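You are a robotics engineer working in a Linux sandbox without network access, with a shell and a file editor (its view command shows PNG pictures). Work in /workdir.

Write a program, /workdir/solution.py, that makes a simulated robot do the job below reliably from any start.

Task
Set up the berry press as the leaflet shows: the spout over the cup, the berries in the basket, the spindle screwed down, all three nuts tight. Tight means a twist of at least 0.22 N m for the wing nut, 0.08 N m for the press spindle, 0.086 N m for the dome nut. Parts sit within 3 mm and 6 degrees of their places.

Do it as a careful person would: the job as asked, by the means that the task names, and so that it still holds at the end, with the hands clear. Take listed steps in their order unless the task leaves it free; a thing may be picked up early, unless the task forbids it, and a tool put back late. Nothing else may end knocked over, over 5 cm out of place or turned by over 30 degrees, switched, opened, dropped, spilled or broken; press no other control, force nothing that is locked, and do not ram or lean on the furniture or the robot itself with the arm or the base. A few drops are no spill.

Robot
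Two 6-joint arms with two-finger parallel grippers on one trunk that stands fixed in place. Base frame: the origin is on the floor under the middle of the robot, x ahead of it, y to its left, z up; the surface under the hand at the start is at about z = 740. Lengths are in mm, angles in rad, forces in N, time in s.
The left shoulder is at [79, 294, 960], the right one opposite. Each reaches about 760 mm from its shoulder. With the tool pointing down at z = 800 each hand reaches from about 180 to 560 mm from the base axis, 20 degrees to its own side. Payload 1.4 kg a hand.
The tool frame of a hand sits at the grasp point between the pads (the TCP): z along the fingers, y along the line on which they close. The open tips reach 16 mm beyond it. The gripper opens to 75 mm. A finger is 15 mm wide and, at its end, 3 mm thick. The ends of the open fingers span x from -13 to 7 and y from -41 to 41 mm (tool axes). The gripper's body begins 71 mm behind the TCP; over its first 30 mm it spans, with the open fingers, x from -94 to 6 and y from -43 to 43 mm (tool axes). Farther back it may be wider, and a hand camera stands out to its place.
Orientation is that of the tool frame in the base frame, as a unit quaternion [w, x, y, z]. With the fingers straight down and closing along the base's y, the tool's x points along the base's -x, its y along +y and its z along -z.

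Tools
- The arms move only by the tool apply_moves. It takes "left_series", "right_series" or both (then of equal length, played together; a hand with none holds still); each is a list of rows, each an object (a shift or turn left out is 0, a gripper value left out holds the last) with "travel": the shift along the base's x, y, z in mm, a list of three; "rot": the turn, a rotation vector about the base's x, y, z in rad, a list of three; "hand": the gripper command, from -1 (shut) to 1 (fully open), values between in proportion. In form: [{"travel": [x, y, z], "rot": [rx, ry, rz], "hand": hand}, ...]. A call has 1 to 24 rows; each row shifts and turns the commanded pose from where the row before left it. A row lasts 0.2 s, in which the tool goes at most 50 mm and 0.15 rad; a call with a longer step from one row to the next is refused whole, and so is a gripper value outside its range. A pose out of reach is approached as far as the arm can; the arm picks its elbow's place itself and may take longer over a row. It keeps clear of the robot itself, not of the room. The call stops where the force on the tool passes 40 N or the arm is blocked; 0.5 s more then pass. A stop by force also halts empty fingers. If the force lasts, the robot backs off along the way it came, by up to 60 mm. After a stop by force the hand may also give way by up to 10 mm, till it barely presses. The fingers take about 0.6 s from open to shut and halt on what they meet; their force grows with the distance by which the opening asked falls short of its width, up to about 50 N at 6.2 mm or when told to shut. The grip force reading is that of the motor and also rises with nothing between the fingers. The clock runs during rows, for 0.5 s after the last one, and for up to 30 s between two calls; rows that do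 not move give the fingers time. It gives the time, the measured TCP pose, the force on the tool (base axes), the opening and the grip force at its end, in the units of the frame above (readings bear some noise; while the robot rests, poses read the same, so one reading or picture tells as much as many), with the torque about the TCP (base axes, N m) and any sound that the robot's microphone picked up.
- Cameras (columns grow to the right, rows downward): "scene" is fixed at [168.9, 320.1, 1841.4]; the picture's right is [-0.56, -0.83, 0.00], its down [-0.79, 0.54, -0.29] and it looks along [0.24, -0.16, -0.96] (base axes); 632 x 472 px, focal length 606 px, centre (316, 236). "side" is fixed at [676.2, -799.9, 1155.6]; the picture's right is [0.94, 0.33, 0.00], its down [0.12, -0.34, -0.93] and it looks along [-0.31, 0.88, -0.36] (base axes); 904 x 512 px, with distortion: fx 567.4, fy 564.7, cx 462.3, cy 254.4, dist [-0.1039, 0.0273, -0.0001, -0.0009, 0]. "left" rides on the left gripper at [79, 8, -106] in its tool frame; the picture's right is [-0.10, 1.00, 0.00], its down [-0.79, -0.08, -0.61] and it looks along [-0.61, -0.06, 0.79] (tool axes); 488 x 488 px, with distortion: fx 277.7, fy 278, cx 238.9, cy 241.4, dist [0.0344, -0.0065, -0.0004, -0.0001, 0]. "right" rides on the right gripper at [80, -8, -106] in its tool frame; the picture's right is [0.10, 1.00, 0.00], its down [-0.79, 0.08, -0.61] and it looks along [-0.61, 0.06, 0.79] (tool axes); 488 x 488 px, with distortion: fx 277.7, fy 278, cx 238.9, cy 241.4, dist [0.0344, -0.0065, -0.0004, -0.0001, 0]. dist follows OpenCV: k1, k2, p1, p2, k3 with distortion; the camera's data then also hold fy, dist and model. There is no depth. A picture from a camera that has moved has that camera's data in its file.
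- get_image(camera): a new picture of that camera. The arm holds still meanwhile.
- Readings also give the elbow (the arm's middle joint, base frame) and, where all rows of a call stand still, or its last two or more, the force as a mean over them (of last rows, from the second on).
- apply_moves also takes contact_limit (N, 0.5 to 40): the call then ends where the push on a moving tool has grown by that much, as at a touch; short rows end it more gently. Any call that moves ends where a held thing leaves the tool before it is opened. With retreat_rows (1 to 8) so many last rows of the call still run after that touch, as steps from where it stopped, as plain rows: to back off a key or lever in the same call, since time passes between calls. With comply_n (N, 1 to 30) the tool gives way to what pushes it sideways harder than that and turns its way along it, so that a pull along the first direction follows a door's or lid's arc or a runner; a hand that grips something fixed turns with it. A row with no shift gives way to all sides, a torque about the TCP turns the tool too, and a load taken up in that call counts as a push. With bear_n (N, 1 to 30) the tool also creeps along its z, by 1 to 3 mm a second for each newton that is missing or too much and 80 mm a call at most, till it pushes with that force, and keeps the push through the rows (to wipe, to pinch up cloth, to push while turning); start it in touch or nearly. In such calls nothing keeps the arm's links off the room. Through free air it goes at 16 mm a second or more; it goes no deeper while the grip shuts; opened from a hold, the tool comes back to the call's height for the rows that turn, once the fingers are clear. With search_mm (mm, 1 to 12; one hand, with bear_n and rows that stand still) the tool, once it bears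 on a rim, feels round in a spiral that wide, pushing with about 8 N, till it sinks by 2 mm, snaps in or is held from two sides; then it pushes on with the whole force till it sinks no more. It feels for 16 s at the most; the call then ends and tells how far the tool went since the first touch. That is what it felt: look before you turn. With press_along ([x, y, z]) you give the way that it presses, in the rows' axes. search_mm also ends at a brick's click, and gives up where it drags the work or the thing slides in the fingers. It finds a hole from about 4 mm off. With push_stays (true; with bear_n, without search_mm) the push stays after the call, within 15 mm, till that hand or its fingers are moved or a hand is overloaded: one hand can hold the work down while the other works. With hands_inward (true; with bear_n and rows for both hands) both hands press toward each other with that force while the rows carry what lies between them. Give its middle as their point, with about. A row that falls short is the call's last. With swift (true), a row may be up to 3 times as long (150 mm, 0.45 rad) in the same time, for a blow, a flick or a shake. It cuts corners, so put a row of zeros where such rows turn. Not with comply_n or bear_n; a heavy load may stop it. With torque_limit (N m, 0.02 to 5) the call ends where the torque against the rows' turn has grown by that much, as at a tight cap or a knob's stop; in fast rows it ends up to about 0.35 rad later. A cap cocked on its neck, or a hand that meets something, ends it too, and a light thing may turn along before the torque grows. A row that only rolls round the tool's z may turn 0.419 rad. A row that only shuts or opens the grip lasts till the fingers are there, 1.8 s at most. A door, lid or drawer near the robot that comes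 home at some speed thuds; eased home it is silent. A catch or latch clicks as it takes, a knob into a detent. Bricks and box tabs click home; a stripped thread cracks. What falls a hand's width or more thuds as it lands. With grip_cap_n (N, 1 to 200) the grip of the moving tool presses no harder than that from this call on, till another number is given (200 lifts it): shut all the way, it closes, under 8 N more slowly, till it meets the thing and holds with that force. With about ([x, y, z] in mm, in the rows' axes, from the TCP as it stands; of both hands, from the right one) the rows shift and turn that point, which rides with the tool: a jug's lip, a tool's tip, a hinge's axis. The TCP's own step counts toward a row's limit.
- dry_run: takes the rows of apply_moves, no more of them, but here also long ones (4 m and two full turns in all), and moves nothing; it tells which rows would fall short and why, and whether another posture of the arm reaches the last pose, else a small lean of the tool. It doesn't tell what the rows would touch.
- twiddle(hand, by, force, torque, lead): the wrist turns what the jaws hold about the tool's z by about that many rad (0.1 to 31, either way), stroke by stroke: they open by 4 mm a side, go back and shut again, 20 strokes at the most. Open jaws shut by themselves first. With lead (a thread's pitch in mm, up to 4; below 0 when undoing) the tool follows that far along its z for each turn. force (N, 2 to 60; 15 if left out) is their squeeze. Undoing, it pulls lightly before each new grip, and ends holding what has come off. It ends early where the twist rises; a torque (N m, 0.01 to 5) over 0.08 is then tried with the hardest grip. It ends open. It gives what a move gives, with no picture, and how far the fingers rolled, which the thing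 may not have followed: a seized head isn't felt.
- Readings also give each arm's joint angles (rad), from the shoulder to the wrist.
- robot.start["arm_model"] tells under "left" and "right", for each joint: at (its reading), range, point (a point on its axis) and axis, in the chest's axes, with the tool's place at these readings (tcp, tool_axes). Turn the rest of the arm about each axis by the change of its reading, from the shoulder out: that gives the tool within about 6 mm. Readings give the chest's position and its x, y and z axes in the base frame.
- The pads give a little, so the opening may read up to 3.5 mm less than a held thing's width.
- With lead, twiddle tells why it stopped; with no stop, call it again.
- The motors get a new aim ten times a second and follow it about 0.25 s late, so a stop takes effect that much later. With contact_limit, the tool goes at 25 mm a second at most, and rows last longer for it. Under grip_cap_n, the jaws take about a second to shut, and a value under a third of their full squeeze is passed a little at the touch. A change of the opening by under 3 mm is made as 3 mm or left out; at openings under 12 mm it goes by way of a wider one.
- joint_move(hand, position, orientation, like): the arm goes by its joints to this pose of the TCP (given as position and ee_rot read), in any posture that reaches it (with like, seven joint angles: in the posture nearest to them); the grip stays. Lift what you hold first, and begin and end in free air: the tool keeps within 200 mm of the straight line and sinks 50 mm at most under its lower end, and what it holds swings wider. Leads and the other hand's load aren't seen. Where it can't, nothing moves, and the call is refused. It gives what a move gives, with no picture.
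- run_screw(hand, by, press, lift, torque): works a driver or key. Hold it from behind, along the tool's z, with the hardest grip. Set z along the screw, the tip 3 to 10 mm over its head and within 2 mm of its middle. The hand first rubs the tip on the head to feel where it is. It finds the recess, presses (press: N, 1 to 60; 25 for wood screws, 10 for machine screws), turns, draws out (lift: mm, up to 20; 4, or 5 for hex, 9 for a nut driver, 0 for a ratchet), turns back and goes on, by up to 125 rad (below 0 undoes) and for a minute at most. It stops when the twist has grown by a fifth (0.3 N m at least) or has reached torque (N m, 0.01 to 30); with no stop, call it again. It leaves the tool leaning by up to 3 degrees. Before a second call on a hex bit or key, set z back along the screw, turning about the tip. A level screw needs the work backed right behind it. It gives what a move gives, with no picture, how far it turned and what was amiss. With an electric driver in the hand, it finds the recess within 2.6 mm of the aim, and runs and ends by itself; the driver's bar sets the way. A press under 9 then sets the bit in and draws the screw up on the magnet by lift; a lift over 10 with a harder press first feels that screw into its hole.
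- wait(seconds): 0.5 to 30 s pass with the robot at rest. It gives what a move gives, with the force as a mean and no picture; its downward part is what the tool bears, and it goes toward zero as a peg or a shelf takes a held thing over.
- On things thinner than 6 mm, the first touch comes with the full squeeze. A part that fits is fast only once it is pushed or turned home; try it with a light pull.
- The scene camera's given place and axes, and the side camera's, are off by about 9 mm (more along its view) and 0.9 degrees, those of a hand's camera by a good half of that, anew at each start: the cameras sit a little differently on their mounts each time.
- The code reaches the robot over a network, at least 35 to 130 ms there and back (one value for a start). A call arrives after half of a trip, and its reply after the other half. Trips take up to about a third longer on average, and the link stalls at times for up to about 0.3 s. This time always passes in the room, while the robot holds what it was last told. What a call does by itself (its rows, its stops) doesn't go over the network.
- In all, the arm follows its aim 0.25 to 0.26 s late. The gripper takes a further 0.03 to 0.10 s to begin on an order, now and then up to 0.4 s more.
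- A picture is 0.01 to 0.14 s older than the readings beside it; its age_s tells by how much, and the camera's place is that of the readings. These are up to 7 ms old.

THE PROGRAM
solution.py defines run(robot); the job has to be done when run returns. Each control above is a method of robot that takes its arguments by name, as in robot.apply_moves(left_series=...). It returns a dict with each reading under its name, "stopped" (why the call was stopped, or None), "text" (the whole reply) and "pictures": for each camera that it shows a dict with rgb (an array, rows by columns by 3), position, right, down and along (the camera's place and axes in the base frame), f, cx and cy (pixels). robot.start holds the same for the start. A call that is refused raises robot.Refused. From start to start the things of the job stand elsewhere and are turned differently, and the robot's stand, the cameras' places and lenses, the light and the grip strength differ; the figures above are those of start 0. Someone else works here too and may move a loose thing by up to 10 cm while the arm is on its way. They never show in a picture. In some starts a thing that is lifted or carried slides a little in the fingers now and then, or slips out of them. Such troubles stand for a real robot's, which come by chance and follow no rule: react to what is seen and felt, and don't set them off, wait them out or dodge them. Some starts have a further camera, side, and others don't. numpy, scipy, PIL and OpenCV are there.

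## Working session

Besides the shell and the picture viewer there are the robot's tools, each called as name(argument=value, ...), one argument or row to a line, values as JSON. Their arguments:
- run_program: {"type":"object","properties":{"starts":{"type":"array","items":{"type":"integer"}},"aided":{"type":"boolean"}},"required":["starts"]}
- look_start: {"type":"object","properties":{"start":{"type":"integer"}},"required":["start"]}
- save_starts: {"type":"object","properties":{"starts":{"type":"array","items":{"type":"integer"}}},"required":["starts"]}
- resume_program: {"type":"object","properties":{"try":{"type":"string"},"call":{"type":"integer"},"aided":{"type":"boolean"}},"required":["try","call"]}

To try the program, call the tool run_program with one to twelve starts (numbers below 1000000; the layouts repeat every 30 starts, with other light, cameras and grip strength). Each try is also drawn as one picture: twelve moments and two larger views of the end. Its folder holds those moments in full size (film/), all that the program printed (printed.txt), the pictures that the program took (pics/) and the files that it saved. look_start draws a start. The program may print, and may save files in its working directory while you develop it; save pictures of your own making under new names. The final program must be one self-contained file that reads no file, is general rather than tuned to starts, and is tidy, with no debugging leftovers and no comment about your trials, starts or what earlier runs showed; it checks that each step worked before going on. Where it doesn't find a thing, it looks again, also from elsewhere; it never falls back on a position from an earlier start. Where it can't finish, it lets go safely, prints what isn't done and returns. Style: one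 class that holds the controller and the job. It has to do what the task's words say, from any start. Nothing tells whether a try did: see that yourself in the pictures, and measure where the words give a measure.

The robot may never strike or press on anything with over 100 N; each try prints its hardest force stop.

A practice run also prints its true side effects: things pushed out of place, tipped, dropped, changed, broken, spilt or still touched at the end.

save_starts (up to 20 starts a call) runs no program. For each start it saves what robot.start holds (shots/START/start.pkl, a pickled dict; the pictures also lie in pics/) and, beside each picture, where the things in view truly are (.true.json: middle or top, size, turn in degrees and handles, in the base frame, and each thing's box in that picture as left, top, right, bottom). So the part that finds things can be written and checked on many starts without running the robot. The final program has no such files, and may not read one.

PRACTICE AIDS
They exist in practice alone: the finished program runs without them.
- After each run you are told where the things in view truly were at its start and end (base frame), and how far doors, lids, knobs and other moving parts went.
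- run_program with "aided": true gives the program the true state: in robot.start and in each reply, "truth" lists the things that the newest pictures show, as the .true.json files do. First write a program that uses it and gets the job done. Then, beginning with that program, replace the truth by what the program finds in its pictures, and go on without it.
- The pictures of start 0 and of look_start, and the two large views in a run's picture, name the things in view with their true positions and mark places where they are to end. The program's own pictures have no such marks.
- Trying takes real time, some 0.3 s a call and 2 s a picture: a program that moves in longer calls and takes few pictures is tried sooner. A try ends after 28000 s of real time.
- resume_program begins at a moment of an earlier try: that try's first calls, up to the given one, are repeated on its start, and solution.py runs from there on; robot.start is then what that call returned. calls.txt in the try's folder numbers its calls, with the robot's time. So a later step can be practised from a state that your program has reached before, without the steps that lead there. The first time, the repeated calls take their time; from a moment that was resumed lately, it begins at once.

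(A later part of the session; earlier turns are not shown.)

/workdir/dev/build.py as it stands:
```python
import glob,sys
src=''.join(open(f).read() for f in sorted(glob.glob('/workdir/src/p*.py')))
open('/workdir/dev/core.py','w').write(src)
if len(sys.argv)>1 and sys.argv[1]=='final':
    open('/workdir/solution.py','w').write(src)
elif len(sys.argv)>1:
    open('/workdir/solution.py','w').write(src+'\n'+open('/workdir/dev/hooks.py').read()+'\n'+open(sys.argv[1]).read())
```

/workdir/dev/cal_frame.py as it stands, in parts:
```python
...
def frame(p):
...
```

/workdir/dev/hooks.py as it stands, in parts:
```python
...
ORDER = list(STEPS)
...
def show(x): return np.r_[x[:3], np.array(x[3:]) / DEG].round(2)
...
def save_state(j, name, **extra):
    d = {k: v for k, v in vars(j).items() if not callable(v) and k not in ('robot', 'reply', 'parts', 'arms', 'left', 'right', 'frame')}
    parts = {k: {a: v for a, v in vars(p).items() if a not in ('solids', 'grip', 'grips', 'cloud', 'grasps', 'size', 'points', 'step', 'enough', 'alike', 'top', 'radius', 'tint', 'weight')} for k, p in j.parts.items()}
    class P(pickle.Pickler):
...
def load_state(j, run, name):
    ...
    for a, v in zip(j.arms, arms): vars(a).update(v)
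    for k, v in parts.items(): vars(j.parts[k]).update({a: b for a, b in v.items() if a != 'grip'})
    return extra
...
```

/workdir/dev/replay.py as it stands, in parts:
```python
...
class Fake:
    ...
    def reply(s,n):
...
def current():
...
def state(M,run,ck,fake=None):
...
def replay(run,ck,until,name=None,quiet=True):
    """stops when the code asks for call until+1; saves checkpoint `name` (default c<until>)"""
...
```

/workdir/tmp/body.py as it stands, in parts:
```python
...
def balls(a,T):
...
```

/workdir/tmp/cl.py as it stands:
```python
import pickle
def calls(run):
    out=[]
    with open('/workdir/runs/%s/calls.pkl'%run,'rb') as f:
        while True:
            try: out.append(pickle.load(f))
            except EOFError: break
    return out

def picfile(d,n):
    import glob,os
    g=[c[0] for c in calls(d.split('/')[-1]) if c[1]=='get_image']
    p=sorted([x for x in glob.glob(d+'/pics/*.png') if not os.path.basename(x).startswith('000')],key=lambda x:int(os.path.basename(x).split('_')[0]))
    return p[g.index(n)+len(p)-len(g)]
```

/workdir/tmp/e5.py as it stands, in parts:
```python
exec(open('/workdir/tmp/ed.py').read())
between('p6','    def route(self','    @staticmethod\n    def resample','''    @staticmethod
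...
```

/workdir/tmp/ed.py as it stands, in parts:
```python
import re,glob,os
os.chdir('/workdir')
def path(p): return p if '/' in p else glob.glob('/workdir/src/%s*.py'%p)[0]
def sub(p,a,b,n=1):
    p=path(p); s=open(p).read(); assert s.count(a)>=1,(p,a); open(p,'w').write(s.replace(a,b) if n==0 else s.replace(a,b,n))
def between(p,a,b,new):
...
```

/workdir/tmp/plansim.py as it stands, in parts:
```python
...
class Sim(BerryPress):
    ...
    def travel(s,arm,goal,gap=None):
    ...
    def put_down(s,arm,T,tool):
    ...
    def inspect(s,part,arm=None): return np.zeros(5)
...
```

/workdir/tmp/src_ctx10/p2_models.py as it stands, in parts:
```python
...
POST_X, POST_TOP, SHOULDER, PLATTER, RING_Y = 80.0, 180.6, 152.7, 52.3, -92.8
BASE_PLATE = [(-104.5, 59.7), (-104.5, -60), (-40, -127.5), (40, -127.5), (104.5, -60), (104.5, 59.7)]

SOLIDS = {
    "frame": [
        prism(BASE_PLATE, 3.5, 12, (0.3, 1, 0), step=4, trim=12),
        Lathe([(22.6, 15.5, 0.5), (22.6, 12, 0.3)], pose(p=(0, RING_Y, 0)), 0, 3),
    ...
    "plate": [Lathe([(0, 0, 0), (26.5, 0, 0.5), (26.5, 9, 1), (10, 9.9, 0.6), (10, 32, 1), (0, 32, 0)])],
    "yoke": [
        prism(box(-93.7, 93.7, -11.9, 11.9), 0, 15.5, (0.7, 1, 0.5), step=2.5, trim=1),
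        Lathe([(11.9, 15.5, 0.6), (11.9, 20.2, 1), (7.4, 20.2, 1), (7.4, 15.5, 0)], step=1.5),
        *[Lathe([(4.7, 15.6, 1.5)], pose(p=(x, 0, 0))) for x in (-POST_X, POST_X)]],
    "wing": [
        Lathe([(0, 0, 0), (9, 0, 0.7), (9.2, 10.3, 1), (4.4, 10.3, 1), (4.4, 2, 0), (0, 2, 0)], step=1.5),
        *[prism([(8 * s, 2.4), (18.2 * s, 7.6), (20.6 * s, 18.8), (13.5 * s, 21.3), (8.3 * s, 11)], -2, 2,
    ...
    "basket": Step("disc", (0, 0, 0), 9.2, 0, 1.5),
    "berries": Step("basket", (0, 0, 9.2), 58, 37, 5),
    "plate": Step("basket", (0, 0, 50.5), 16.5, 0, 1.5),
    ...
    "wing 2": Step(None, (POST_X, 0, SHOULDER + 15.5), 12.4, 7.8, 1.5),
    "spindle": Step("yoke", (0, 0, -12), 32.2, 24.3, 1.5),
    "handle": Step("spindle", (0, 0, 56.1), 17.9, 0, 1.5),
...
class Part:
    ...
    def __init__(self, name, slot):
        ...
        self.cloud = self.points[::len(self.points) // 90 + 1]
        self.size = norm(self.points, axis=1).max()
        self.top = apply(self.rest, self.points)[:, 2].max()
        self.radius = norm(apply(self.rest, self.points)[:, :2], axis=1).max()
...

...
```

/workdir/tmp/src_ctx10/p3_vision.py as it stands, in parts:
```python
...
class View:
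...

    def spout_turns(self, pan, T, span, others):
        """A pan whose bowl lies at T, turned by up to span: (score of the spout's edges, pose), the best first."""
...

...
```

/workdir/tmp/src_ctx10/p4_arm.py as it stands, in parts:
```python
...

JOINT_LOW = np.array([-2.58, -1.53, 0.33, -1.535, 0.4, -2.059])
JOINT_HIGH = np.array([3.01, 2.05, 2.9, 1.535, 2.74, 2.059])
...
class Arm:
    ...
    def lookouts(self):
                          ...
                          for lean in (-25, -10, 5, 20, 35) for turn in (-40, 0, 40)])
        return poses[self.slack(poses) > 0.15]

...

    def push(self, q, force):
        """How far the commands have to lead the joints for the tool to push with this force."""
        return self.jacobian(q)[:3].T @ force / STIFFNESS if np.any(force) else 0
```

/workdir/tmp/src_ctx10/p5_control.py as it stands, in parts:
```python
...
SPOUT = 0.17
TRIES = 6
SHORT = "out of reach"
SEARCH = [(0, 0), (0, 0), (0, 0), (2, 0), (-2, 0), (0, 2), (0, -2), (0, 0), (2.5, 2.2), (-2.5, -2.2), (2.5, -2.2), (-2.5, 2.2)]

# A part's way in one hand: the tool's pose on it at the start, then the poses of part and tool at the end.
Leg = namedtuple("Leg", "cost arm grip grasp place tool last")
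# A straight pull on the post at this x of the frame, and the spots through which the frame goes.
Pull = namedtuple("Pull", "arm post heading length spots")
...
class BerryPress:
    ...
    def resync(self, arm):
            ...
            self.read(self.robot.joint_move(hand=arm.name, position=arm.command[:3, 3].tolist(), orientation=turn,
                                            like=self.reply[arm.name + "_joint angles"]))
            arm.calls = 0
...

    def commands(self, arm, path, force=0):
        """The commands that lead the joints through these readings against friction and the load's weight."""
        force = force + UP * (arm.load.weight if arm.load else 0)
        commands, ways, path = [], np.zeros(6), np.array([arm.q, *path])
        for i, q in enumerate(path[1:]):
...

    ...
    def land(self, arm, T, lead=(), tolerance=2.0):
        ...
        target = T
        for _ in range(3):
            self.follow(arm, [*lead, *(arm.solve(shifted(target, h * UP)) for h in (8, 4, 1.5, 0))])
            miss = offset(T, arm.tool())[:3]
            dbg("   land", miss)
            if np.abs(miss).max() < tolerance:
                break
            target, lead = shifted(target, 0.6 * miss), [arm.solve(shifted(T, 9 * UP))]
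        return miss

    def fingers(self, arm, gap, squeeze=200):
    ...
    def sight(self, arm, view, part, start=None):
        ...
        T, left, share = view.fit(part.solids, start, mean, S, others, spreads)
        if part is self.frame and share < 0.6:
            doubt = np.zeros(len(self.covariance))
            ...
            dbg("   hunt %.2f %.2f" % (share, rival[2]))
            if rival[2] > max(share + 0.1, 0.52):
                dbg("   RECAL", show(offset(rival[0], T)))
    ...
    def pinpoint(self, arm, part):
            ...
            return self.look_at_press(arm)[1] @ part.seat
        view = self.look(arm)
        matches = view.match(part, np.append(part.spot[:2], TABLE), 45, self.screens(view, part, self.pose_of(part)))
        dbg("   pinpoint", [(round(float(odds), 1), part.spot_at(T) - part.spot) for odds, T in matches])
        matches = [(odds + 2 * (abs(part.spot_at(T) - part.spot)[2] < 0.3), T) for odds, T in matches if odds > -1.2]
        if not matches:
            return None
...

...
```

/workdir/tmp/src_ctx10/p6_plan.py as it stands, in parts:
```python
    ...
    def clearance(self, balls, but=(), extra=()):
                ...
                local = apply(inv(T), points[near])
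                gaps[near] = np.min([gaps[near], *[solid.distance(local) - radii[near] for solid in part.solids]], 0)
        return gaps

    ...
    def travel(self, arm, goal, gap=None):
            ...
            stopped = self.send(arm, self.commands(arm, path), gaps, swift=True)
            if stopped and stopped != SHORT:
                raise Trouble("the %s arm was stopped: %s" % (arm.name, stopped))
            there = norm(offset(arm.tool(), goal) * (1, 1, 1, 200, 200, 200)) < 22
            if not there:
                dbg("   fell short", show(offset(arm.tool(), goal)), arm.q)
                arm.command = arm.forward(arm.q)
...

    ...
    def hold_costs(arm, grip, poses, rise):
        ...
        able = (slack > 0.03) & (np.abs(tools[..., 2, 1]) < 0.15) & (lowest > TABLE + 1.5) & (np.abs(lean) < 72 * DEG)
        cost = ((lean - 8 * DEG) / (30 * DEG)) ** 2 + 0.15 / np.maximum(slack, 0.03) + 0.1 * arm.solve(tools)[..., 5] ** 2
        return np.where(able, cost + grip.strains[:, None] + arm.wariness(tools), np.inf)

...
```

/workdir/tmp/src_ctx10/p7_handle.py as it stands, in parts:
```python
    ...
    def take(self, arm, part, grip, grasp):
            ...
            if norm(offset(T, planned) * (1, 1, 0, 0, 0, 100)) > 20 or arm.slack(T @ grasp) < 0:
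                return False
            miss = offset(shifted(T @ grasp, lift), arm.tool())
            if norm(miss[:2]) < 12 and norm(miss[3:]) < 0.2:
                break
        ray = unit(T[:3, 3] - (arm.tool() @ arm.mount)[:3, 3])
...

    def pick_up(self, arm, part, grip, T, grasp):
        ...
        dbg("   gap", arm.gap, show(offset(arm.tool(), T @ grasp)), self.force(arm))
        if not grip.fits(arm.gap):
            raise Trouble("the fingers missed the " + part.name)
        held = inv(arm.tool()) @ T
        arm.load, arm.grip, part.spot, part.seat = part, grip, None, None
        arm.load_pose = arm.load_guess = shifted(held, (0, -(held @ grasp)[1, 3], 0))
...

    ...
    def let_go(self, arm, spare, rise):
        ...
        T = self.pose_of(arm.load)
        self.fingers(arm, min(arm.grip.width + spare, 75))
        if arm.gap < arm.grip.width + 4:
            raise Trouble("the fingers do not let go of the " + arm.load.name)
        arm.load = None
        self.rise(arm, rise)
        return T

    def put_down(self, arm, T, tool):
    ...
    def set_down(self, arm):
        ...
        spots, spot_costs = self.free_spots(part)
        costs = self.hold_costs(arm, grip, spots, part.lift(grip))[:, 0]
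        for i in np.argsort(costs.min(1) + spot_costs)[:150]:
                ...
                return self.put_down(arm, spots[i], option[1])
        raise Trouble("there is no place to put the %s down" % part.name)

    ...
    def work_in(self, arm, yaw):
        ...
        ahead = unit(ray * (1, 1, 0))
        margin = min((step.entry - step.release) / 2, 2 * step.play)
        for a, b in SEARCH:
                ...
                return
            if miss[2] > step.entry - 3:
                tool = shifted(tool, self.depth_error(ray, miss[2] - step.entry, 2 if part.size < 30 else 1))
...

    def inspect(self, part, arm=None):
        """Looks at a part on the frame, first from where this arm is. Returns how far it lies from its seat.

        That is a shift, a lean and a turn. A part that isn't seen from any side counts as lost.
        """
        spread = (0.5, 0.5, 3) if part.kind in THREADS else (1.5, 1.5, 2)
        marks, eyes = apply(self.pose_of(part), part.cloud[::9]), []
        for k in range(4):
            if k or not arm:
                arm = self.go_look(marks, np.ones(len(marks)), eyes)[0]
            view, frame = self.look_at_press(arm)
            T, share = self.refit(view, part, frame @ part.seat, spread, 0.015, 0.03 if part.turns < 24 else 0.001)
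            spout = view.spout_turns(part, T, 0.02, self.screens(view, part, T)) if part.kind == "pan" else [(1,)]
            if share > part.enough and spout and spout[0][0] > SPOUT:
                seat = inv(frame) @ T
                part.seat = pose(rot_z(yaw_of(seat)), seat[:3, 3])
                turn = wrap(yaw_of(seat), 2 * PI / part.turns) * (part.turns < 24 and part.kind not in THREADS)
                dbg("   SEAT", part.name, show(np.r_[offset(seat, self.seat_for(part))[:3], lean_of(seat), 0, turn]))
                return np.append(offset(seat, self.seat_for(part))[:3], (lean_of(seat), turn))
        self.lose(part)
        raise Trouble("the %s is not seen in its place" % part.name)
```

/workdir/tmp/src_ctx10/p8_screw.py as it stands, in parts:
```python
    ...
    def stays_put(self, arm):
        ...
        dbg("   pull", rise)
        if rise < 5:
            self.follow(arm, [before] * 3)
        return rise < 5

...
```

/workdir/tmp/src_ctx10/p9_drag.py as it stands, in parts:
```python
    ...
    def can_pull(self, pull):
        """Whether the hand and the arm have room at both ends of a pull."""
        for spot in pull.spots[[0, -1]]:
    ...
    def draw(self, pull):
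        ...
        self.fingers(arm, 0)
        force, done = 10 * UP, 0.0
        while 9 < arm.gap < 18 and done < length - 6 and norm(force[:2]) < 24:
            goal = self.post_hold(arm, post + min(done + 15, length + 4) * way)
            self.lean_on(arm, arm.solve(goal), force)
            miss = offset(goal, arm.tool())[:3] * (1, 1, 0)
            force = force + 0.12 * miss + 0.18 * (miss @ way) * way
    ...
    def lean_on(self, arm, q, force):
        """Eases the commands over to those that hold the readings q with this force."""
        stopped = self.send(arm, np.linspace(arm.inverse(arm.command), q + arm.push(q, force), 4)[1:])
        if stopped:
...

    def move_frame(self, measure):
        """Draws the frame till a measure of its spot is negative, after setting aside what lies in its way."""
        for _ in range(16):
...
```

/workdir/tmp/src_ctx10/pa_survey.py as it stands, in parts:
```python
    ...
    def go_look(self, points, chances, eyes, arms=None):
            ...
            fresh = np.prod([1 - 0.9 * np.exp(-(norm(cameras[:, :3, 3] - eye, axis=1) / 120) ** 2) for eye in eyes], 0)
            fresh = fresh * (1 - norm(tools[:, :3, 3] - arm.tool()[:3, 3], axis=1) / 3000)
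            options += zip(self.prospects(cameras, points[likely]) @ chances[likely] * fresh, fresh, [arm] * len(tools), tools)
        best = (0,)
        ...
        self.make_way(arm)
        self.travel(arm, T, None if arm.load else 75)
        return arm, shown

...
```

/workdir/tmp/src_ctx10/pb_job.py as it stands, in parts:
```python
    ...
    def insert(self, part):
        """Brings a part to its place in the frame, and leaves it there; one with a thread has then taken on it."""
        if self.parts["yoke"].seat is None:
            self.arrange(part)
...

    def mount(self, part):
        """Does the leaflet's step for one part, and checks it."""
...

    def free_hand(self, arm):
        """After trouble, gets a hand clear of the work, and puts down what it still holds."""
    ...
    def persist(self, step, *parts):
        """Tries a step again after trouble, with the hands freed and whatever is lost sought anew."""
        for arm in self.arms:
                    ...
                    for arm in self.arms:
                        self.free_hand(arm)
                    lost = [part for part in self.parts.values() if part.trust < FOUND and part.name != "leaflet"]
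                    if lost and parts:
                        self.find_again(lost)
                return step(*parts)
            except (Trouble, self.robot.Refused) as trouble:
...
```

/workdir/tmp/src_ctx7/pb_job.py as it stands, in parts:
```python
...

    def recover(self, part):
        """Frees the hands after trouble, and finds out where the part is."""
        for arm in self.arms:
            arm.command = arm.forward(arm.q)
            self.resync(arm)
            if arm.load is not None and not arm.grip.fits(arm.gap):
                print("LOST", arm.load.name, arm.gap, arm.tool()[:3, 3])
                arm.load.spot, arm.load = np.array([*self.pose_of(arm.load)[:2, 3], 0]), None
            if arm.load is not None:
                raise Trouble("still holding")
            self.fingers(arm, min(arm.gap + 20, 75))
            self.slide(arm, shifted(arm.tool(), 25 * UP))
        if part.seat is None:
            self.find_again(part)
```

```bash
cd /workdir && cat > tmp/t51.py <<'E'
exec(open('/workdir/dev/replay.py').read())
M=current(); np.set_printoptions(precision=2,suppress=True,linewidth=200)
j=state(M,'047_start81','wing 2_done')
C={c[0]:c for c in calls('047_start81')}
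print('frame',j.frame.spot,'leaflet',j.parts['leaflet'].spot,'table',j.table[:3,3],M['yaw_of'](j.table), {p.name:p.spot for p in j.standing() if p.spot is not None})
for n in (434,435,436,437,438,439,440,441,442,443,444,445):
    r=C[n][3]
    if 'left_position' not in r: continue
    print(n,C[n][1],r['left_position'],r['left_elbow'],r['left_joint angles'],r['left_contact_force'],(r.get('stopped') or '')[:60])
print(C[435][3]['text'][:900])
print([ (t['name'],t['centre'],t['yaw']) for t in C[434][3]['truth']])
E
python3 tmp/t51.py 2>&1 | cut -c1-900
```

```text
frame [374.75 198.03   0.19] leaflet [770.45 374.18  -1.59] table [568.51 138.81 740.  ] -0.017453292519943295 {'frame': array([374.75, 198.03,   0.19]), 'holder': array([487.59, -33.59,  -0.  ]), 'leaflet': array([770.45, 374.18,  -1.59]), 'spindle': array([622.56, 191.66,   0.93]), 'handle': array([ 635.23, -204.51,    0.59]), 'dome': array([ 513.41, -190.59,    0.  ])}
435 apply_moves [637.3, 158.4, 815.5] [314.0, 207.1, 1044.0] [0.353, 1.246, 0.0, 0.59, 0.925, 2.203, 1.121] [-3.2, 0.8, -2.7] stopped in row 13 (left hand): the arm was blocked (forearm 
436 joint_move [633.6, 159.5, 805.7] [315.0, 206.0, 1040.0] [0.353, 1.265, 0.0, 0.586, 0.932, 2.203, 1.119] [5.8, -1.7, -1.2] 
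437 apply_moves [632.1, 159.6, 801.4] [314.9, 205.9, 1039.0] [0.353, 1.267, 0.0, 0.597, 0.927, 2.203, 1.121] [5.7, -3.3, -0.2] 
438 apply_moves [613.3, 166.8, 817.3] [311.1, 208.0, 1053.0] [0.353, 1.213, 0.0, 0.628, 1.019, 2.203, 1.119] [-33.5, 14.7, -5.7] 
439 joint_move [610.3, 167.4, 808.2] [312.9, 207.1, 1046.0] [0.353, 1.239, 0.0, 0.607, 1.037, 2.203, 1.119] [8.0, -4.2, -0.3] stopped (left hand): the force on the tool passed its limit 
440 apply_moves [610.3, 167.6, 807.2] [312.9, 207.1, 1046.0] [0.353, 1.239, 0.0, 0.611, 1.033, 2.203, 1.119] [7.5, -3.3, 0.0] 
441 apply_moves [608.9, 168.1, 805.2] [312.9, 207.1, 1046.0] [0.353, 1.239, 0.0, 0.618, 1.033, 2.203, 1.119] [6.7, -3.6, 0.0] 
442 apply_moves [624.1, 163.3, 792.8] [291.0, 200.1, 1086.0] [0.408, 1.075, 0.0, 1.129, 0.602, 1.948, -1.976] [-4.7, 1.9, 1.6] 
443 joint_move [625.2, 162.5, 794.8] [291.0, 200.1, 1086.0] [0.41, 1.073, 0.0, 1.124, 0.604, 1.948, -1.974] [-2.5, 0.2, 0.4] 
444 apply_moves [640.8, 162.8, 865.4] [313.0, 193.0, 1029.0] [0.401, 1.306, 0.0, 0.349, 1.248, 1.95, -1.897] [-36.0, 15.4, -2.4] stopped in row 9 (left hand): the arm was blocked (forearm o
445 joint_move [628.1, 167.5, 837.2] [318.1, 190.9, 1006.0] [0.401, 1.395, 0.0, 0.26, 1.339, 1.95, -1.895] [-2.9, 0.5, -1.4] 
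time_s: 862.9
left_position: [637.3, 158.4, 815.5]
left_ee_rot: [0.338, -0.404, 0.843, 0.106]
left_contact_force: [-3.2, 0.8, -2.7]
left_moment: [0.03, 0.02, -0.02]
left_finger_gap: 49.7
left_grasp_force: 0.0
left_joint angles: [0.353, 1.246, 0.0, 0.59, 0.925, 2.203, 1.121]
left_elbow: [314.0, 207.1, 1044.0]
right_position: [235.3, -397.3, 993.6]
right_ee_rot: [0.016, 0.271, 0.962, 0.008]
right_contact_force: [0.0, -0.1, -1.5]
right_moment: [0.02, -0.01, -0.01]
right_finger_gap: 32.8
right_grasp_force: 0.1
right_joint angles: [-0.532, -0.127, 0.0, 1.887, 1.356, 1.546, 0.019]
right_elbow: [48.1, -293.0, 1222.2]
left joints allow a turn about the tool's z of: [0.175, -0.873]
the left forearm leant on something, up to 27 N
chest position: [-0.1, 0.1, 960.2]
chest axes: [[1.0, 0.0, 0.0], [0.0, 1.0, 0.0], [0.0, 0.0, 1.0]]
stops so far: 1
stopped in row 13 (left hand): the arm was blocked (for
[('berry press frame', [401.0, 141.0, 830.0], 8.0), ('enamel juice cup', [411.0, 82.0, 769.0], -152.0), ('spouted juice pan', [400.0, 159.0, 802.0], 9.0), ('grooved drain disc', [398.0, 175.0, 801.0], 155.0), ('perforated press basket', [397.0, 175.0, 830.0], 136.0), ('muslin berry parcel', [394.0, 176.0, 827.0], -109.0), ('pressing plate', [397.0, 175.0, 864.0], 173.0), ('press yoke', [397.0, 175.0, 902.0], -172.0), ('cross handle', [627.0, -238.0, 745.0], 30.0), ('wing nut', [317.0, 164.0, 918.0], 137.0), ('wing nut', [476.0, 185.0, 918.0], 48.0), ('press spindle', [637.0, 153.0, 751.0], 166.0), ('dome nut', [511.0, -217.0, 750.0], 42.0), ('spindle holder', [495.0, -60.0, 753.0], -90.0), ('leaflet', [779.0, 370.0, 873.0], -90.0)]
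```

```bash
cd /workdir && cat > tmp/e10.py <<'E'
exec(open('/workdir/tmp/ed.py').read())
# ---- models
sub('p2','''SOLIDS = {
    "frame": [''','''

def yoke_solids(z):
    return [prism(box(-93.7, 93.7, -11.9, 11.9), z, z + 15.5, (0.7, 1, 0.5), step=2.5, trim=1),
            Lathe([(11.9, 15.5, 0.6), (11.9, 20.2, 1), (7.4, 20.2, 1), (7.4, 15.5, 0)], pose(p=z * UP), step=1.5),
            *[Lathe([(4.7, 15.6, 1.5)], pose(p=(x, 0, z))) for x in (-POST_X, POST_X)]]


SOLIDS = {
    "frame": [''')
sub('p2','(104.5, 59.7)]\n\n\n\ndef','(104.5, 59.7)]\n\n\ndef')
between('p2','''    "yoke": [
        prism''','''    "wing": [
''','''    "yoke": yoke_solids(0),
''')
sub('p2','''9.2), 58, 37, 5)''','''9.2), 58, 40, 5)''')
sub('p2','''Step("yoke", (0, 0, -12), 32.2''','''Step(None, (0, 0, SHOULDER - 12), 32.2''')
sub('p2','''        self.size = norm(self.points, axis=1).max()
''','''        self.size, self.centre = norm(self.points, axis=1).max(), self.points.mean(0)
''')
# ---- arm
sub('p4','-1.53, 0.33,','-1.53, 0.5,')
sub('p4','''        return poses[self.slack(poses) > 0.15]''','''        return poses[(self.slack(poses) > 0.15) & (self.solve(poses)[:, 1] > -0.6)]''')
between('p4','    def push(self, q, force):',None,'''    def push(self, q, force):
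        """How far the commands have to lead the joints for the tool to push with this force and bear its load."""
        torques = self.jacobian(q)[:3].T @ force if np.any(force) else 0
        if self.load:
            torques += self.jacobian(q, apply(self.forward(q) @ self.load_pose, self.load.centre))[2] * self.load.weight
        return torques / STIFFNESS
''')
# ---- control
sub('p5','''        force = force + UP * (arm.load.weight if arm.load else 0)
''','')
sub('p5','''like=self.reply[arm.name + "_joint angles"]))''','''like=np.insert(arm.inverse(arm.command), 2, 0).tolist()))''')
sub('p5','''TRIES = 6''','''TRIES = 8
STAYS = 9''')
between('p5','SEARCH = ','\n\n# A part','''SEARCH = [(0, 0), (0, 0), (2.5, 0), (-2.5, 0), (0, 2), (0, -2), (0, 0), (5, 0), (-5, 0), *product((2.5, -2.5), (2.2, -2.2))]''')
sub('p5','if part is self.frame and share < 0.6:','if part is self.frame and 0.25 < share < 0.6:')
sub('p5','max(share + 0.1, 0.52)','max(share + 0.06, 0.52)')
between('p5','''        view = self.look(arm)
        matches = view.match(''','''        if not matches:''','''        view, known = self.look(arm), self.pose_of(part)
        others = self.screens(view, part, known)
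        odds, T = view.match_near(part, known, others)
        matches = [(odds + 2, T)] + view.match(part, np.append(part.spot[:2], TABLE), 45, others)
        dbg("   pinpoint", [(round(float(odds), 1), part.spot_at(T) - part.spot) for odds, T in matches])
        matches = [(odds + 2 * (abs(part.spot_at(T) - part.spot)[2] < 0.3), T) for odds, T in matches if odds > -1.2]
''')
# ---- vision
sub('p3','''    def spout_turns(self''','''    def match_near(self, part, T, others):
        """How a part lies best close to the pose T, which may be a little off in every way: (odds, pose)."""
        turns = np.arange(-2, 3) * 0.05 if part.yaws < 24 else [0]
        found = self.search(part.solids, [turned(T, T[:3, 3], turn * UP) for turn in turns], disc_of_shifts(24, 1.5, (-6, 0, 6)), others)
        if not found:
            return -np.inf, T
        covariance = np.diag([12, 12, 4, 0.02, 0.02, 0.1 if part.yaws < 24 else 0.001]) ** 2
        T, _, share = self.fit(part.solids, found[0][1], T, covariance, others)
        odds = max(self.judge(part, T, share, others), 20 * (share - 0.68))
        return odds - 3 * (part.kind == "pan"), T

    def shows_colour(self, part, points, others):
        """Whether those of a grid of points on a part that are in view mostly have its colour."""
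        wood = wood_tint(self.tints(grid_of(flat(*points[0, 0, :2]), 240, 240, 8)))
        tints = self.tints(points)[~self.behind([*self.blockers, *others], points)][:, 1:] - wood
        tints = tints[np.isfinite(tints[:, 0])]
        dbg("   colour", len(tints), np.median(tints, 0) if len(tints) else None)
        return len(tints) > 25 and (norm(tints - part.tint[1:], axis=1) < 0.5 * norm(part.tint[1:])).mean() > 0.5

    def spout_turns(self''')
# ---- plan
sub('p6','''        cost = ((lean - 8 * DEG) / (30 * DEG)) ** 2 + 0.15 / np.maximum(slack, 0.03) + 0.1 * arm.solve(tools)[..., 5] ** 2
''','''        cost = ((lean / DEG - 8) / 30) ** 2 + (np.maximum(lean / DEG - 58, 0) / 4) ** 2
        cost += 0.15 / np.maximum(slack, 0.03) + 0.1 * arm.solve(tools)[..., 5] ** 2
''')
sub('p6','''            if stopped and stopped != SHORT:
                raise''','''            if stopped and stopped != SHORT:
                reached = norm(np.array(path) - arm.q, axis=1).argmin()
                self.resync(arm)
                self.send(arm, self.commands(arm, path[max(reached - 2, 0):reached][::-1]))
                raise''')
sub('p6','''                gaps[near] = np.min([gaps[near], *[solid.distance(local) - radii[near] for solid in part.solids]], 0)''',
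'''                distances = np.min([solid.distance(local) for solid in part.solids], 0) - 10 * (part.kind == "leaflet")
                gaps[near] = np.minimum(gaps[near], distances - radii[near])''')
# ---- handle
sub('p7','''        if not grip.fits(arm.gap):
            raise Trouble("the fingers missed the " + part.name)
        held''','''        if not grip.fits(arm.gap):
            part.trust = 0
            raise Trouble("the fingers missed the " + part.name)
        held''')
sub('p7','''        self.fingers(arm, min(arm.grip.width + spare, 75))
        if arm.gap < arm.grip.width + 4:
            raise Trouble("the fingers do not let go of the " + arm.load.name)
        arm.load = None
        self.rise(arm, rise)
        return T
''','''        for _ in range(3):
            self.fingers(arm, min(arm.grip.width + spare, 75))
            if arm.gap > arm.grip.width + 4:
                arm.load = None
                self.rise(arm, rise)
                return T
            self.rise(arm, 6)
        raise Trouble("the fingers do not let go of the " + arm.load.name)
''')
between('p7','''        costs = self.hold_costs(arm, grip, spots, part.lift(grip))[:, 0]''','''        raise Trouble("there is no place''','''        for height in (0, 4, 10, 20):
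            poses = shifted(spots, height * UP)
            costs = self.hold_costs(arm, grip, poses, part.lift(grip))[:, 0]
            for i in np.argsort(costs.min(1) + spot_costs)[:150]:
                option = self.clear_hold(arm, part, poses[i], grip.grasps[0], costs[i], part.lift(grip), grip.open)
                if option:
                    return self.put_down(arm, spots[i], option[1])
''')
between('p7','''        margin = min((step.entry''','''            if miss[2] > step.entry - 3:''','''        way = step.entry - step.release
        margin = min(way / 2, 2 * step.play)
        for a, b in SEARCH:
            self.peck(arm, shifted(tool, step.entry * UP + a * ahead + b * np.cross(UP, ahead)))
            x = offset(arm.tool(), tool)
            if part.kind == "berries":
                self.slide(arm, shifted(tool, step.release * UP), 6)
            elif way:
                self.wiggle(arm, 3)
                if arm.tool()[2, 3] < tool[2, 3] + step.entry - margin:
                    self.sink(arm, tool[2, 3] + step.release)
            dbg("   work in", a, b, show(x)[:3], show(offset(arm.tool(), tool)), "entry", step.entry, self.force(arm))
            tool = self.aim_at_seat(arm, yaw)
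            miss = offset(arm.tool(), tool)
            dbg("   seen", show(miss))
            sunk = way and miss[2] < step.release + margin
            if part.kind in THREADS:
                if norm(miss[:2]) < (8 if sunk else 3) and self.catch_thread(arm):
                    return
            elif sunk and norm(miss[:2]) < max(step.play + 1.2, way / 3):
                return
''')
between('p7','''    def inspect(self''',None,'''    def inspect(self, part, arm=None):
        """Looks at a part on the frame, first from where this arm is. Returns how far it lies from its seat.

        That is a shift, a lean and a turn. A part that isn't seen from any side counts as lost.
        """
        spread = (0.5, 0.5, 3) if part.kind in THREADS else (1.5, 1.5, 2)
        marks, eyes = apply(self.pose_of(part), part.cloud[::9]), []
        for k in range(4):
            if k or not arm:
                arm = self.go_look(marks, np.ones(len(marks)), eyes)[0]
            view, frame = self.look_at_press(arm)
            T = frame @ part.seat
            if part.kind == "berries":
                seen = view.shows_colour(part, grid_of(shifted(T, 38 * UP), 14, 14, 2), self.screens(view, part, T))
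            else:
                T, share = self.refit(view, part, T, spread, 0.015, 0.03 if part.turns < 24 else 0.001)
                seen = share > part.enough
            if part.kind == "pan":
                seen &= any(score > SPOUT for score, _ in view.spout_turns(part, T, 0.02, self.screens(view, part, T)))
            if seen:
                seat = inv(frame) @ T
                part.seat, part.trust = pose(rot_z(yaw_of(seat)), seat[:3, 3]), SURE
                dbg("   SEAT", part.name, show(np.r_[offset(seat, self.seat_for(part))[:3], lean_of(seat), 0, yaw_of(seat)]))
                return np.append(offset(seat, self.seat_for(part))[:3], (lean_of(seat), yaw_of(seat)))
        self.lose(part)
        raise Trouble("the %s is not seen in its place" % part.name)

    def sits_right(self, part, arm=None):
        """Whether a part without a thread is seen to be home in its seat."""
        *aside, height, lean, turn = self.inspect(part, arm)
        centred = norm(aside) < max(part.step.play + 1.2, part.step.entry / 3)
        return centred and height < 2.5 and lean < 4 * DEG and (part.turns > 1 or abs(turn) < 3.2 * DEG)
''')
# ---- screw
sub('p8','''        if rise < 5:
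            self.follow(arm, [before] * 3)
        return rise < 5''','''        if rise < STAYS:
            self.follow(arm, [before] * 3)
        return rise < STAYS''')
# ---- drag
sub('p9','''            self.lean_on(arm, arm.solve(goal), force)
''','''            stopped = self.lean_on(arm, arm.solve(goal), force)
''')
sub('p9','''        force, done = 10 * UP, 0.0
        while 9 <''','''        force, done, stopped = 10 * UP, 0.0, None
        while not stopped and 9 <''')
between('p9','''        stopped = self.send(arm, np.linspace''','''
    def move_frame''','''        return self.send(arm, np.linspace(arm.inverse(arm.command), q + arm.push(q, force), 4)[1:])
''')
sub('p9','''with this force."""
        return''','''with this force. Returns why it stopped, if it did."""
        return''')
sub('p9','''                return False
        return True

    def draw''','''                return False
        return (ROBOT.distance(balls[:, :3] + 70 * rot_z(pull.heading)[:, 0]) > balls[:, 3]).all()

    def draw''')
sub('p9','''at both ends of a pull."""''','''at both ends of a pull, and for the commands that run ahead of it."""''')
# ---- survey
sub('pa','''            fresh = fresh * (1 - norm(tools[:, :3, 3] - arm.tool()[:3, 3], axis=1) / 3000)
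''','''            fresh = fresh * (1 - norm(tools[:, :3, 3] - arm.tool()[:3, 3], axis=1) / 3000) * np.exp(-arm.wariness(tools))
''')
sub('pa','''        self.travel(arm, T, None if arm.load else 75)
''','''        arm.tried.append(T)
        self.travel(arm, T, None if arm.load else 75)
        arm.tried.pop()
''')
# ---- job
sub('pb','''        if self.parts["yoke"].seat is None:''','''        if "yoke" in self.parts:''')
between('pb','''    def mount(self, part):''','''    def free_hand''','''    def recover(self, part):
        """Looks for what is lost; for the part of this step first on its seat, if it was last near that."""
        if part.trust < FOUND and part.spot is not None and self.frame.trust >= FOUND:
            seat = self.seat_for(part) @ pose(p=part.step.release * UP * (part.kind in THREADS))
            if norm(part.spot[:2] - (self.pose_of(self.frame) @ seat)[:2, 3]) < 25:
                part.spot, part.seat = None, seat
        if part.seat is not None:
            try:
                self.inspect(part)
            except Trouble as trouble:
                print("Trouble:", trouble)
        lost = [each for each in self.parts.values() if each.trust < FOUND and each.name != "leaflet"]
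        if lost:
            self.find_again(lost)
        for thing in (self.frame, part):
            if thing.trust < FOUND:
                raise Trouble("the %s is not found" % thing.name)

    def mount(self, part):
        """Does the leaflet's step for one part, and checks it."""
        if part.seat is not None or min(part.trust, self.frame.trust) < FOUND:
            self.recover(part)
        if part.kind in THREADS:
            if not part.caught:
                self.insert(part)
            self.screw_down(part)
        elif part.seat is None or not self.sits_right(part):
            if not self.sits_right(part, self.insert(part)):
                raise Trouble("the %s does not sit right" % part.name)
        part.seat[2, 3] = self.seat_for(part)[2, 3]
        if part.name == "yoke":
            self.frame.solids = self.frame.solids + yoke_solids(SHOULDER)
            del self.parts["yoke"]

''')
sub('pb','''                    lost = [part for part in self.parts.values() if part.trust < FOUND and part.name != "leaflet"]
                    if lost and parts:
                        self.find_again(lost)
''','')
sub('pb','with the hands freed and whatever is lost sought anew.','with the hands freed.')
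sub('dev/hooks.py','''    for k, v in parts.items(): vars(j.parts[k])''','''    if 'yoke' not in parts or ('yoke_solids' in globals() and parts['yoke']['seat'] is not None and name not in ('x',) and ('_done' in name and ORDER.index(name[:-5]) >= ORDER.index('yoke') or any(parts[k]['seat'] is not None for k in ('wing 1',)))):
        j.frame.solids = SOLIDS['frame'] + yoke_solids(SHOULDER); j.parts.pop('yoke', None); parts.pop('yoke', None)
    for k, v in parts.items(): vars(j.parts[k])''')
sub('dev/hooks.py',"'tint', 'weight')","'tint', 'weight', 'centre')")
E
python3 tmp/e10.py && python3 dev/build.py && python3 tmp/names.py; cat tmp/t40.py | head -30; cat tmp/plansim.py
```

```text
undefined set()
self attrs set()
exec(open('/workdir/dev/replay.py').read())
M=current(); globals().update({k:v for k,v in M.items() if k[0]!='_'})
ims=[]
for run,call,name in (('047_start73',220,'yoke'),('047_start77',204,'yoke'),('047_start79',150,'yoke'),('047_start79',450,'spindle')):
    j=at(M,run,call-1); arm=j.left if j.robot.C[call][2]['camera']=='left' else j.right; part=j.parts[name]
    view=j.look(arm); T0=j.pose_of(part); others=j.screens(view,part,T0)
    H,S=j.expect(arm,part); print(run,'spot',part.spot,'true',truth_spots(j.robot.truth).get(name),'sd',show(np.sqrt(np.diag(S))))
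    ms=view.match(part,np.append(part.spot[:2],TABLE),45,others)
    for o,T in ms: print('  match',o,show(offset(T,T0)))
    found=view.search(part.solids,[T0@pose(rot_z(a)) for a in np.arange(-.1,.11,.025)],disc_of_shifts(24,1.5,(-6,-3,0,3,6)),others)
    T,_,share=view.fit(part.solids,found[0][1],T0,np.diag([12,12,4,.02,.02,.1])**2,others)
    print('  near',share,view.judge(part,T,share,others),show(offset(T,T0)))
    ims.append(draw(view,[view.samples(part.solids,X,others)[1] for X in (T,ms[0][1],T0)],None)[0:560,250:750])
cv2.imwrite('tmp/a.jpg',np.hstack(ims))
exec(open('/workdir/tmp/dry.py').read())
class Sim(BerryPress):
    def say(s,*a): s.log.append(' '.join(str(x) for x in a))
    def travel(s,arm,goal,gap=None):
        c,nar=s.route(arm,goal,max(gap or 0,arm.gap)); p,w=s.resample(arm,c,10,.1); r=s.room(arm,p,max(gap or 0,arm.gap)).min()
        if r<1 or nar: s.say('(tight %.0f)'%r)
        arm.q=arm.solve(goal); arm.gap=gap or arm.gap
    def take(s,arm,part,grip,grasp):
        s.make_way(arm); T=s.pose_of(part); s.travel(arm,shifted(T@grasp,part.lift(grip)*UP),grip.open)
        arm.q=arm.solve(shifted(T@grasp,.5*part.lift(grip)*UP)); arm.load,arm.grip,arm.load_pose,arm.gap=part,grip,inv(grasp),grip.width; part.spot=None
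        s.say(part.name+':'+arm.name[0]+'%.0f'%(np.arctan2(-(T@grasp)[2,0],-(T@grasp)[2,2])/DEG)+'L'*(grip is not part.grip)); return True
    def put_down(s,arm,T,tool):
        s.travel(arm,shifted(tool,18*UP)); p=arm.load; arm.load=None; L=T@inv(p.rest); p.spot=np.array([*L[:2,3],yaw_of(L)]); arm.q=arm.solve(shifted(tool,p.lift(arm.grip)*UP)); s.say('>')
    def draw(s,pull):
        arm=pull.arm; s.make_way(arm); s.travel(arm,shifted(s.post_hold(arm,apply(s.pose_of(s.frame),(pull.post,0,0))),50*UP),44)
        s.frame.spot=s.towed(s.frame.spot,pull.post,pull.heading,np.array(min(pull.length,140))); s.say('PULL%.0f'%min(pull.length,140))
        arm.q=arm.solve(shifted(s.post_hold(arm,apply(s.pose_of(s.frame),(pull.post,0,0))),50*UP))
    def work_in(s,arm,yaw):
        tool=s.pose_of(s.frame)@s.seat_for(arm.load)@pose(rot_z(yaw))@inv(arm.load_pose); s.travel(arm,shifted(tool,(arm.load.step.entry+11)*UP))
        tool=shifted(tool,arm.load.step.release*UP); arm.q=arm.solve(tool); g=s.room(arm,[arm.q],arm.grip.width+9,load=False)[0]
        s.say('@%.0f'%(np.arctan2(-tool[2,0],-tool[2,2])/DEG)+('(room %.0f)'%g)*bool(g<-1))
    def let_go(s,arm,spare,rise):
        arm.load=None; arm.gap+=spare; T=shifted(arm.tool(),rise*UP)
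        arm.q=arm.solve(T if arm.slack(T)>0 else shifted(arm.tool(),15*UP))
    def inspect(s,part,arm=None): return np.zeros(5)
    def screw_down(s,part):
        arm,hold,lo,hi=s.screwing_hold(part); s.say('S%s%.0f'%(arm.name[0],(hi-lo)/DEG)); part.seat=s.seat_for(part)
import builtins
dbg=lambda *a:None
def sim(st,prep=None):
    j=Sim(Fake(st)); j.log=[]
    for k,s in truth_spots(truth(st)).items(): j.parts[k].spot=s; j.parts[k].trust=9
    corners=apply(j.table,[(*c,0) for c in (TABLE_HALF-35)*list(product((-1,1),repeat=2))])
    j.area=np.vstack([corners[:,:2],*[p.footprint(j.pose_of(p)) for p in j.standing()]])
    if prep: prep(j)
    t=time.time()
    try:
        for a in j.arms: j.park(a)
        for n in STEPS:
            for a in j.arms: a.tried=[]
            j.mount(j.parts[n])
    except Trouble as e: j.say('TROUBLE',n,e)
    print(st,'%.0fs'%(time.time()-t),' '.join(j.log),flush=True)
if __name__=='__main__':
    for st in eval(sys.argv[1]): sim(st)
```

```bash
cd /workdir && cat > tmp/e11.py <<'E'
exec(open('/workdir/tmp/ed.py').read())
between('pb','''        if part.seat is not None:
            try:''','''        if part.kind in THREADS:
            if not''','''        if part.seat is not None and (part.caught or part.trust < FOUND):
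            try:
                self.inspect(part)
            except Trouble as trouble:
                print("Trouble:", trouble)
        lost = [each for each in self.parts.values() if each.trust < FOUND and each.seat is None and each.name != "leaflet"]
        if lost:
            self.find_again(lost)

    def mount(self, part):
        """Does the leaflet's step for one part, and checks it."""
        for thing in (self.frame, part):
            if thing.trust < FOUND:
                raise Trouble("the %s is not found" % thing.name)
''')
sub('pb','''                        self.free_hand(arm)
                return step''','''                        self.free_hand(arm)
                    for part in parts:
                        self.recover(part)
                return step''')
sub('pb','with the hands freed.','with the hands freed and whatever is lost sought anew.')
sub('tmp/plansim.py',"return np.zeros(5)","return np.zeros(5)")
E
python3 tmp/e11.py && python3 dev/build.py && python3 tmp/names.py
(python3 tmp/plansim.py "range(0,15)" > tmp/ps0n.txt 2>&1 &) ; python3 tmp/plansim.py "range(15,30)" > tmp/ps1n.txt 2>&1; sleep 20; cat tmp/ps0n.txt tmp/ps1n.txt | cut -c1-420
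```

```text
undefined set()
self attrs set()
0 15s cup:l15 @15 pan:l-0 @-0 disc:l15 @15 basket:l15 @15 berries:l15 @15 plate:l15 @15 PULL140 yoke:r15 > yoke:l15 @15 wing 1:l15 @15 Sl220 wing 2:r48 @48 Sl210 spindle:r15 > spindle:r-25 @57 Sl220 handle:l15 @15 dome:r52 @52 Sl210
1 10s cup:l15 @15 pan:l-0 @-0 disc:l15 @15 basket:l15 @15 berries:l15 @15 plate:l15 @15 PULL120 PULL40 yoke:l35 @35 TROUBLE wing 1 no hand can carry the wing 1
2 14s cup:r-0 @-0 pan:l15 @15 disc:l42 @42 basket:l15 @15 berries:l15 @15 plate:r25 @25 yoke:r35 @35 wing 1:l15 @15 Sl230 wing 2:l15 @15 Sl210 spindle:r0 > spindle:r-36 @46 Sl210 handle:r35 @35 dome:l25 @25 Sl230
3 15s cup:l15 @15 pan:l15 @15 disc:l15 @15 basket:l15 @15 berries:l15 @15 plate:r15 @15 PULL40 yoke:r25 @25 wing 1:r25 @25 Sl220 wing 2:l35 @35 Sl230 spindle:r40L > spindle:r-36 @46 Sl220 handle:l42 @42 dome:r25 @25 Sl210
4 14s cup:l15 @15 pan:l35 @35 disc:l25 @25 basket:l25 @25 berries:l25 @25 plate:l25 @25 PULL140 PULL140 yoke:r52 > yoke:l15 @15 wing 1:l15 @15 Sl220 wing 2:l15 @15 Sl230 spindle:l52 @-30 Sl220 handle:r15 > handle:l15 @15 dome:l25 @25 Sl210
5 18s cup:l-0 @-0 pan:l15 @15 PULL80 disc:l-0 @-0 basket:l15 @15 berries:l15 @15 plate:l48 @48 PULL60 yoke:r42 @42 wing 1:r42 @42 Sl220 wing 2:r15 > wing 2:l15 @15 Sl230 spindle:l-25 (tight 6) @57 Sl210 handle:l15 @15 dome:r42 @42 Sl200
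6 15s cup:l35 @35 pan:l25 @25 disc:l35 @35 basket:l25 @25 berries:l25 @25 plate:l25 @25 PULL140 PULL100 yoke:r48 > yoke:l15 @15 wing 1:r42 @42 Sl220 wing 2:l35 @35 Sl220 spindle:l15 > spindle:r-25 @57 Sl220 handle:r52 @52 dome:l15 @15 Sl220
7 16s cup:l15 @15 pan:l15 @15 disc:l15 @15 basket:l15 @15 berries:l15 @15 plate:l15 @15 PULL120 yoke:r42 @42 wing 1:r15 > wing 1:l15 @15 Sl230 wing 2:l48 @48 Sl230 spindle:r57L > spindle:r-25 @57 Sl200 handle:r48 @48 dome:l48 @48 Sl200
8 14s cup:l25 @25 pan:l15 @15 disc:l15 @15 basket:l35 @35 berries:l15 @15 plate:r25 @25 PULL140 yoke:r52 @52 wing 1:r25 @25 Sl220 wing 2:r52 @52 Sl220 spindle:l48L > spindle:l-25 @57 Sl230 handle:r42 @42 dome:l42 @42 Sl170
9 15s cup:l15 @15 pan:l-0 @-0 disc:l15 @15 basket:l15 @15 berries:l15 @15 plate:r57L > plate:l15 @15 PULL140 PULL40 yoke:r25 > yoke:l15 @15 wing 1:l15 @15 Sl220 wing 2:r35 @35 Sl220 spindle:l48 (tight 10) @-34 Sl220 handle:r42 @42 dome:l25 @25 Sl220
10 27s yoke:r15 > handle:r25 > PULL140 PULL140 cup:l-0 > cup:r15 @15 pan:l15 > pan:r25 @25 disc:r25 @25 basket:l15 > basket:r15 @15 berries:l-0 > berries:r15 @15 plate:r15 @15 yoke:r15 @15 wing 1:r15 @15 Sr220 wing 2:r15 @15 Sr230 spindle:r-12 @70 Sr210 handle:r25 @25 dome:r15 @15 Sr220
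11 15s cup:l15 @15 pan:l-12 @-12 disc:r25 @25 basket:l35 @35 berries:l35 @35 plate:r35 @35 PULL140 PULL140 PULL40 yoke:l52 @52 wing 1:l15 @15 Sl220 wing 2:r42 @42 Sl220 spindle:l-36 @46 Sl220 handle:l48 @48 dome:r48 @48 Sl220
12 16s cup:l15 @15 pan:l35 @35 disc:l35 @35 basket:l35 @35 berries:l35 @35 plate:r42 @42 PULL140 PULL140 PULL140 yoke:r52 > yoke:l15 @15 wing 1:l15 @15 Sl220 wing 2:r15 > wing 2:l15 @15 Sl230 spindle:l15 > spindle:l-36 @46 Sl220 handle:l25 @25 dome:r15 > dome:l15 @15 Sl220
13 13s cup:l35 @35 pan:l15 @15 disc:l15 @15 basket:l25 @25 berries:l25 @25 plate:r35 @35 PULL140 PULL60 yoke:r48 @48 wing 1:r35 @35 Sl230 wing 2:l15 @15 Sl230 spindle:r-25 @57 Sl210 handle:r52 @52 dome:l25 @25 Sl230
14 15s cup:l15 @15 pan:l35 @35 disc:l25 @25 basket:l42 @42 berries:l25 @25 plate:l25 @25 PULL140 PULL120 yoke:r52 > yoke:l15 @15 wing 1:l52 @52 Sl220 wing 2:l25 @25 Sl220 spindle:r15 > spindle:l-36 @46 Sl220 handle:r42 > handle:l15 @15 dome:l35 @35 Sl220
15 14s cup:l15 @15 pan:l15 @15 disc:l25 @25 basket:l15 @15 berries:l25 @25 plate:r15 @15 PULL100 yoke:r57L > yoke:l15 @15 wing 1:l35 @35 Sl220 wing 2:l15 @15 Sl220 spindle:r-25 @57 Sl220 handle:r35 @35 dome:r35 @35 Sl220
16 14s cup:l15 @15 pan:l15 @15 disc:l15 @15 basket:l25 @25 berries:l25 @25 plate:r25 @25 PULL140 PULL60 yoke:r35 > yoke:l15 @15 wing 1:r35 @35 Sl230 wing 2:l15 @15 Sl220 spindle:r-36 @46 Sl220 handle:r35 @35 dome:r35 @35 Sl220
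17 15s cup:l35 @35 pan:r25 @25 disc:l15 @15 basket:l25 @25 berries:l25 @25 plate:r25 @25 PULL140 PULL80 yoke:r48 > yoke:l15 @15 wing 1:r48 @48 Sl220 wing 2:r35 @35 Sl220 spindle:r-36 @46 Sl220 handle:r35 @35 dome:r35 @35 Sl220
18 17s cup:l15 @15 pan:l15 @15 disc:l15 @15 basket:l15 @15 berries:l15 @15 plate:l15 @15 PULL140 PULL60 PULL120 yoke:r25 > yoke:l15 @15 wing 1:l25 @25 Sl220 wing 2:r15 > wing 2:l15 @15 Sl230 spindle:l40L > spindle:l48 @-34 Sl220 handle:r15 > handle:l15 @15 dome:l52 @52 Sl220
19 11s cup:l25 @25 pan:l-0 @-0 disc:l15 @15 basket:l15 @15 berries:l15 @15 plate:l25 @25 yoke:r48 @48 wing 1:r25 @25 Sl220 wing 2:l15 @15 Sl230 spindle:r-36 @46 Sl220 handle:r25 @25 dome:r35 @35 Sl210
20 16s cup:l15 @15 pan:l25 @25 disc:l15 @15 basket:l15 @15 berries:l25 @25 plate:r25 @25 PULL140 PULL80 yoke:r48L > yoke:l15 @15 wing 1:l35 @35 Sl220 wing 2:l15 @15 Sl220 spindle:l48 > spindle:r-25 @57 Sl220 handle:r48 @48 dome:r48 @48 Sl210
21 19s cup:l15 @15 pan:l35 @35 disc:l15 @15 basket:l15 @15 berries:l25 @25 plate:l35 @35 PULL140 yoke:l15 @15 wing 1:r42L > wing 1:l15 @15 Sl220 wing 2:r15 > wing 2:l15 @15 Sl220 spindle:l40L > spindle:l42 @-40 Sl220 handle:r25 > handle:l15 @15 dome:l52 @52 Sl220
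22 17s cup:r25 @25 pan:r42 @42 dome:r15 > PULL140 PULL140 PULL80 disc:r35 @35 basket:l42 @42 berries:l48 @48 plate:r15 @15 yoke:r48 @48 wing 1:r15 @15 Sr210 wing 2:r-0 @-0 Sr220 spindle:r-25 @57 Sr220 handle:r15 @15 dome:r15 @15 Sr210
23 14s cup:l15 @15 pan:l25 @25 disc:l15 @15 basket:l15 @15 berries:l15 @15 plate:l15 @15 PULL140 PULL60 yoke:r25 > yoke:l15 @15 wing 1:r42 @42 Sl230 wing 2:r52 @52 Sl220 spindle:r48L > spindle:r-25 @57 Sl220 handle:r52 @52 dome:l15 @15 Sl220
24 18s cup:l15 @15 pan:l25 @25 disc:l25 @25 basket:l35 @35 berries:l25 @25 plate:l25 @25 PULL100 PULL140 PULL60 yoke:r40L > yoke:l15 @15 wing 1:l15 @15 Sl230 wing 2:r15 > wing 2:l15 @15 Sl220 spindle:r15 > spindle:l-25 @57 Sl210 handle:l35 @35 dome:r15 > dome:l15 @15 Sl230
25 16s cup:l35 @35 pan:l15 @15 disc:l25 @25 basket:l25 @25 berries:l35 @35 plate:l35 @35 PULL140 PULL140 yoke:l52 @52 wing 1:l15 @15 Sl210 wing 2:l15 @15 Sl230 spindle:r40L > spindle:l-12 @70 Sl220 handle:l15 @15 dome:l15 @15 Sl230
26 16s cup:l25 @25 pan:l25 @25 disc:l15 @15 basket:l15 @15 berries:l15 @15 plate:l15 @15 PULL140 yoke:l15 @15 wing 1:l15 @15 Sl210 wing 2:r15 > wing 2:l15 @15 Sl230 spindle:r42 > spindle:l-25 @57 Sl210 handle:r25 > handle:l15 @15 dome:l15 @15 Sl230
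27 19s cup:l15 @15 pan:l-0 @-0 disc:l15 @15 basket:l15 @15 berries:l15 @15 plate:r25 @25 PULL60 yoke:r42 @42 wing 1:r48L (tight 5) > wing 1:l15 @15 Sl220 wing 2:l-0 @-0 Sl230 spindle:r0 > spindle:r-36 @46 Sl220 handle:l25 @25 dome:r35 @35 Sl210
28 13s cup:l-0 @-0 pan:l15 @15 disc:l15 @15 basket:l15 @15 berries:l15 @15 plate:r15 @15 PULL80 yoke:r25 @25 wing 1:r42 @42 Sl230 wing 2:r15 @15 Sr230 spindle:r15 > spindle:r-36 @46 Sl150 handle:r25 @25 dome:r25 @25 Sl150
29 18s cup:l25 @25 pan:l15 > pan:l35 @35 disc:l42 @42 basket:l42 @42 berries:l42 @42 plate:r42 @42 PULL140 PULL140 PULL120 yoke:r40L > yoke:l15 @15 wing 1:l15 @15 Sl220 wing 2:r35 @35 Sl220 spindle:l57L > spindle:l-25 @57 Sl230 handle:r48 @48 dome:r48 @48 Sl190
```

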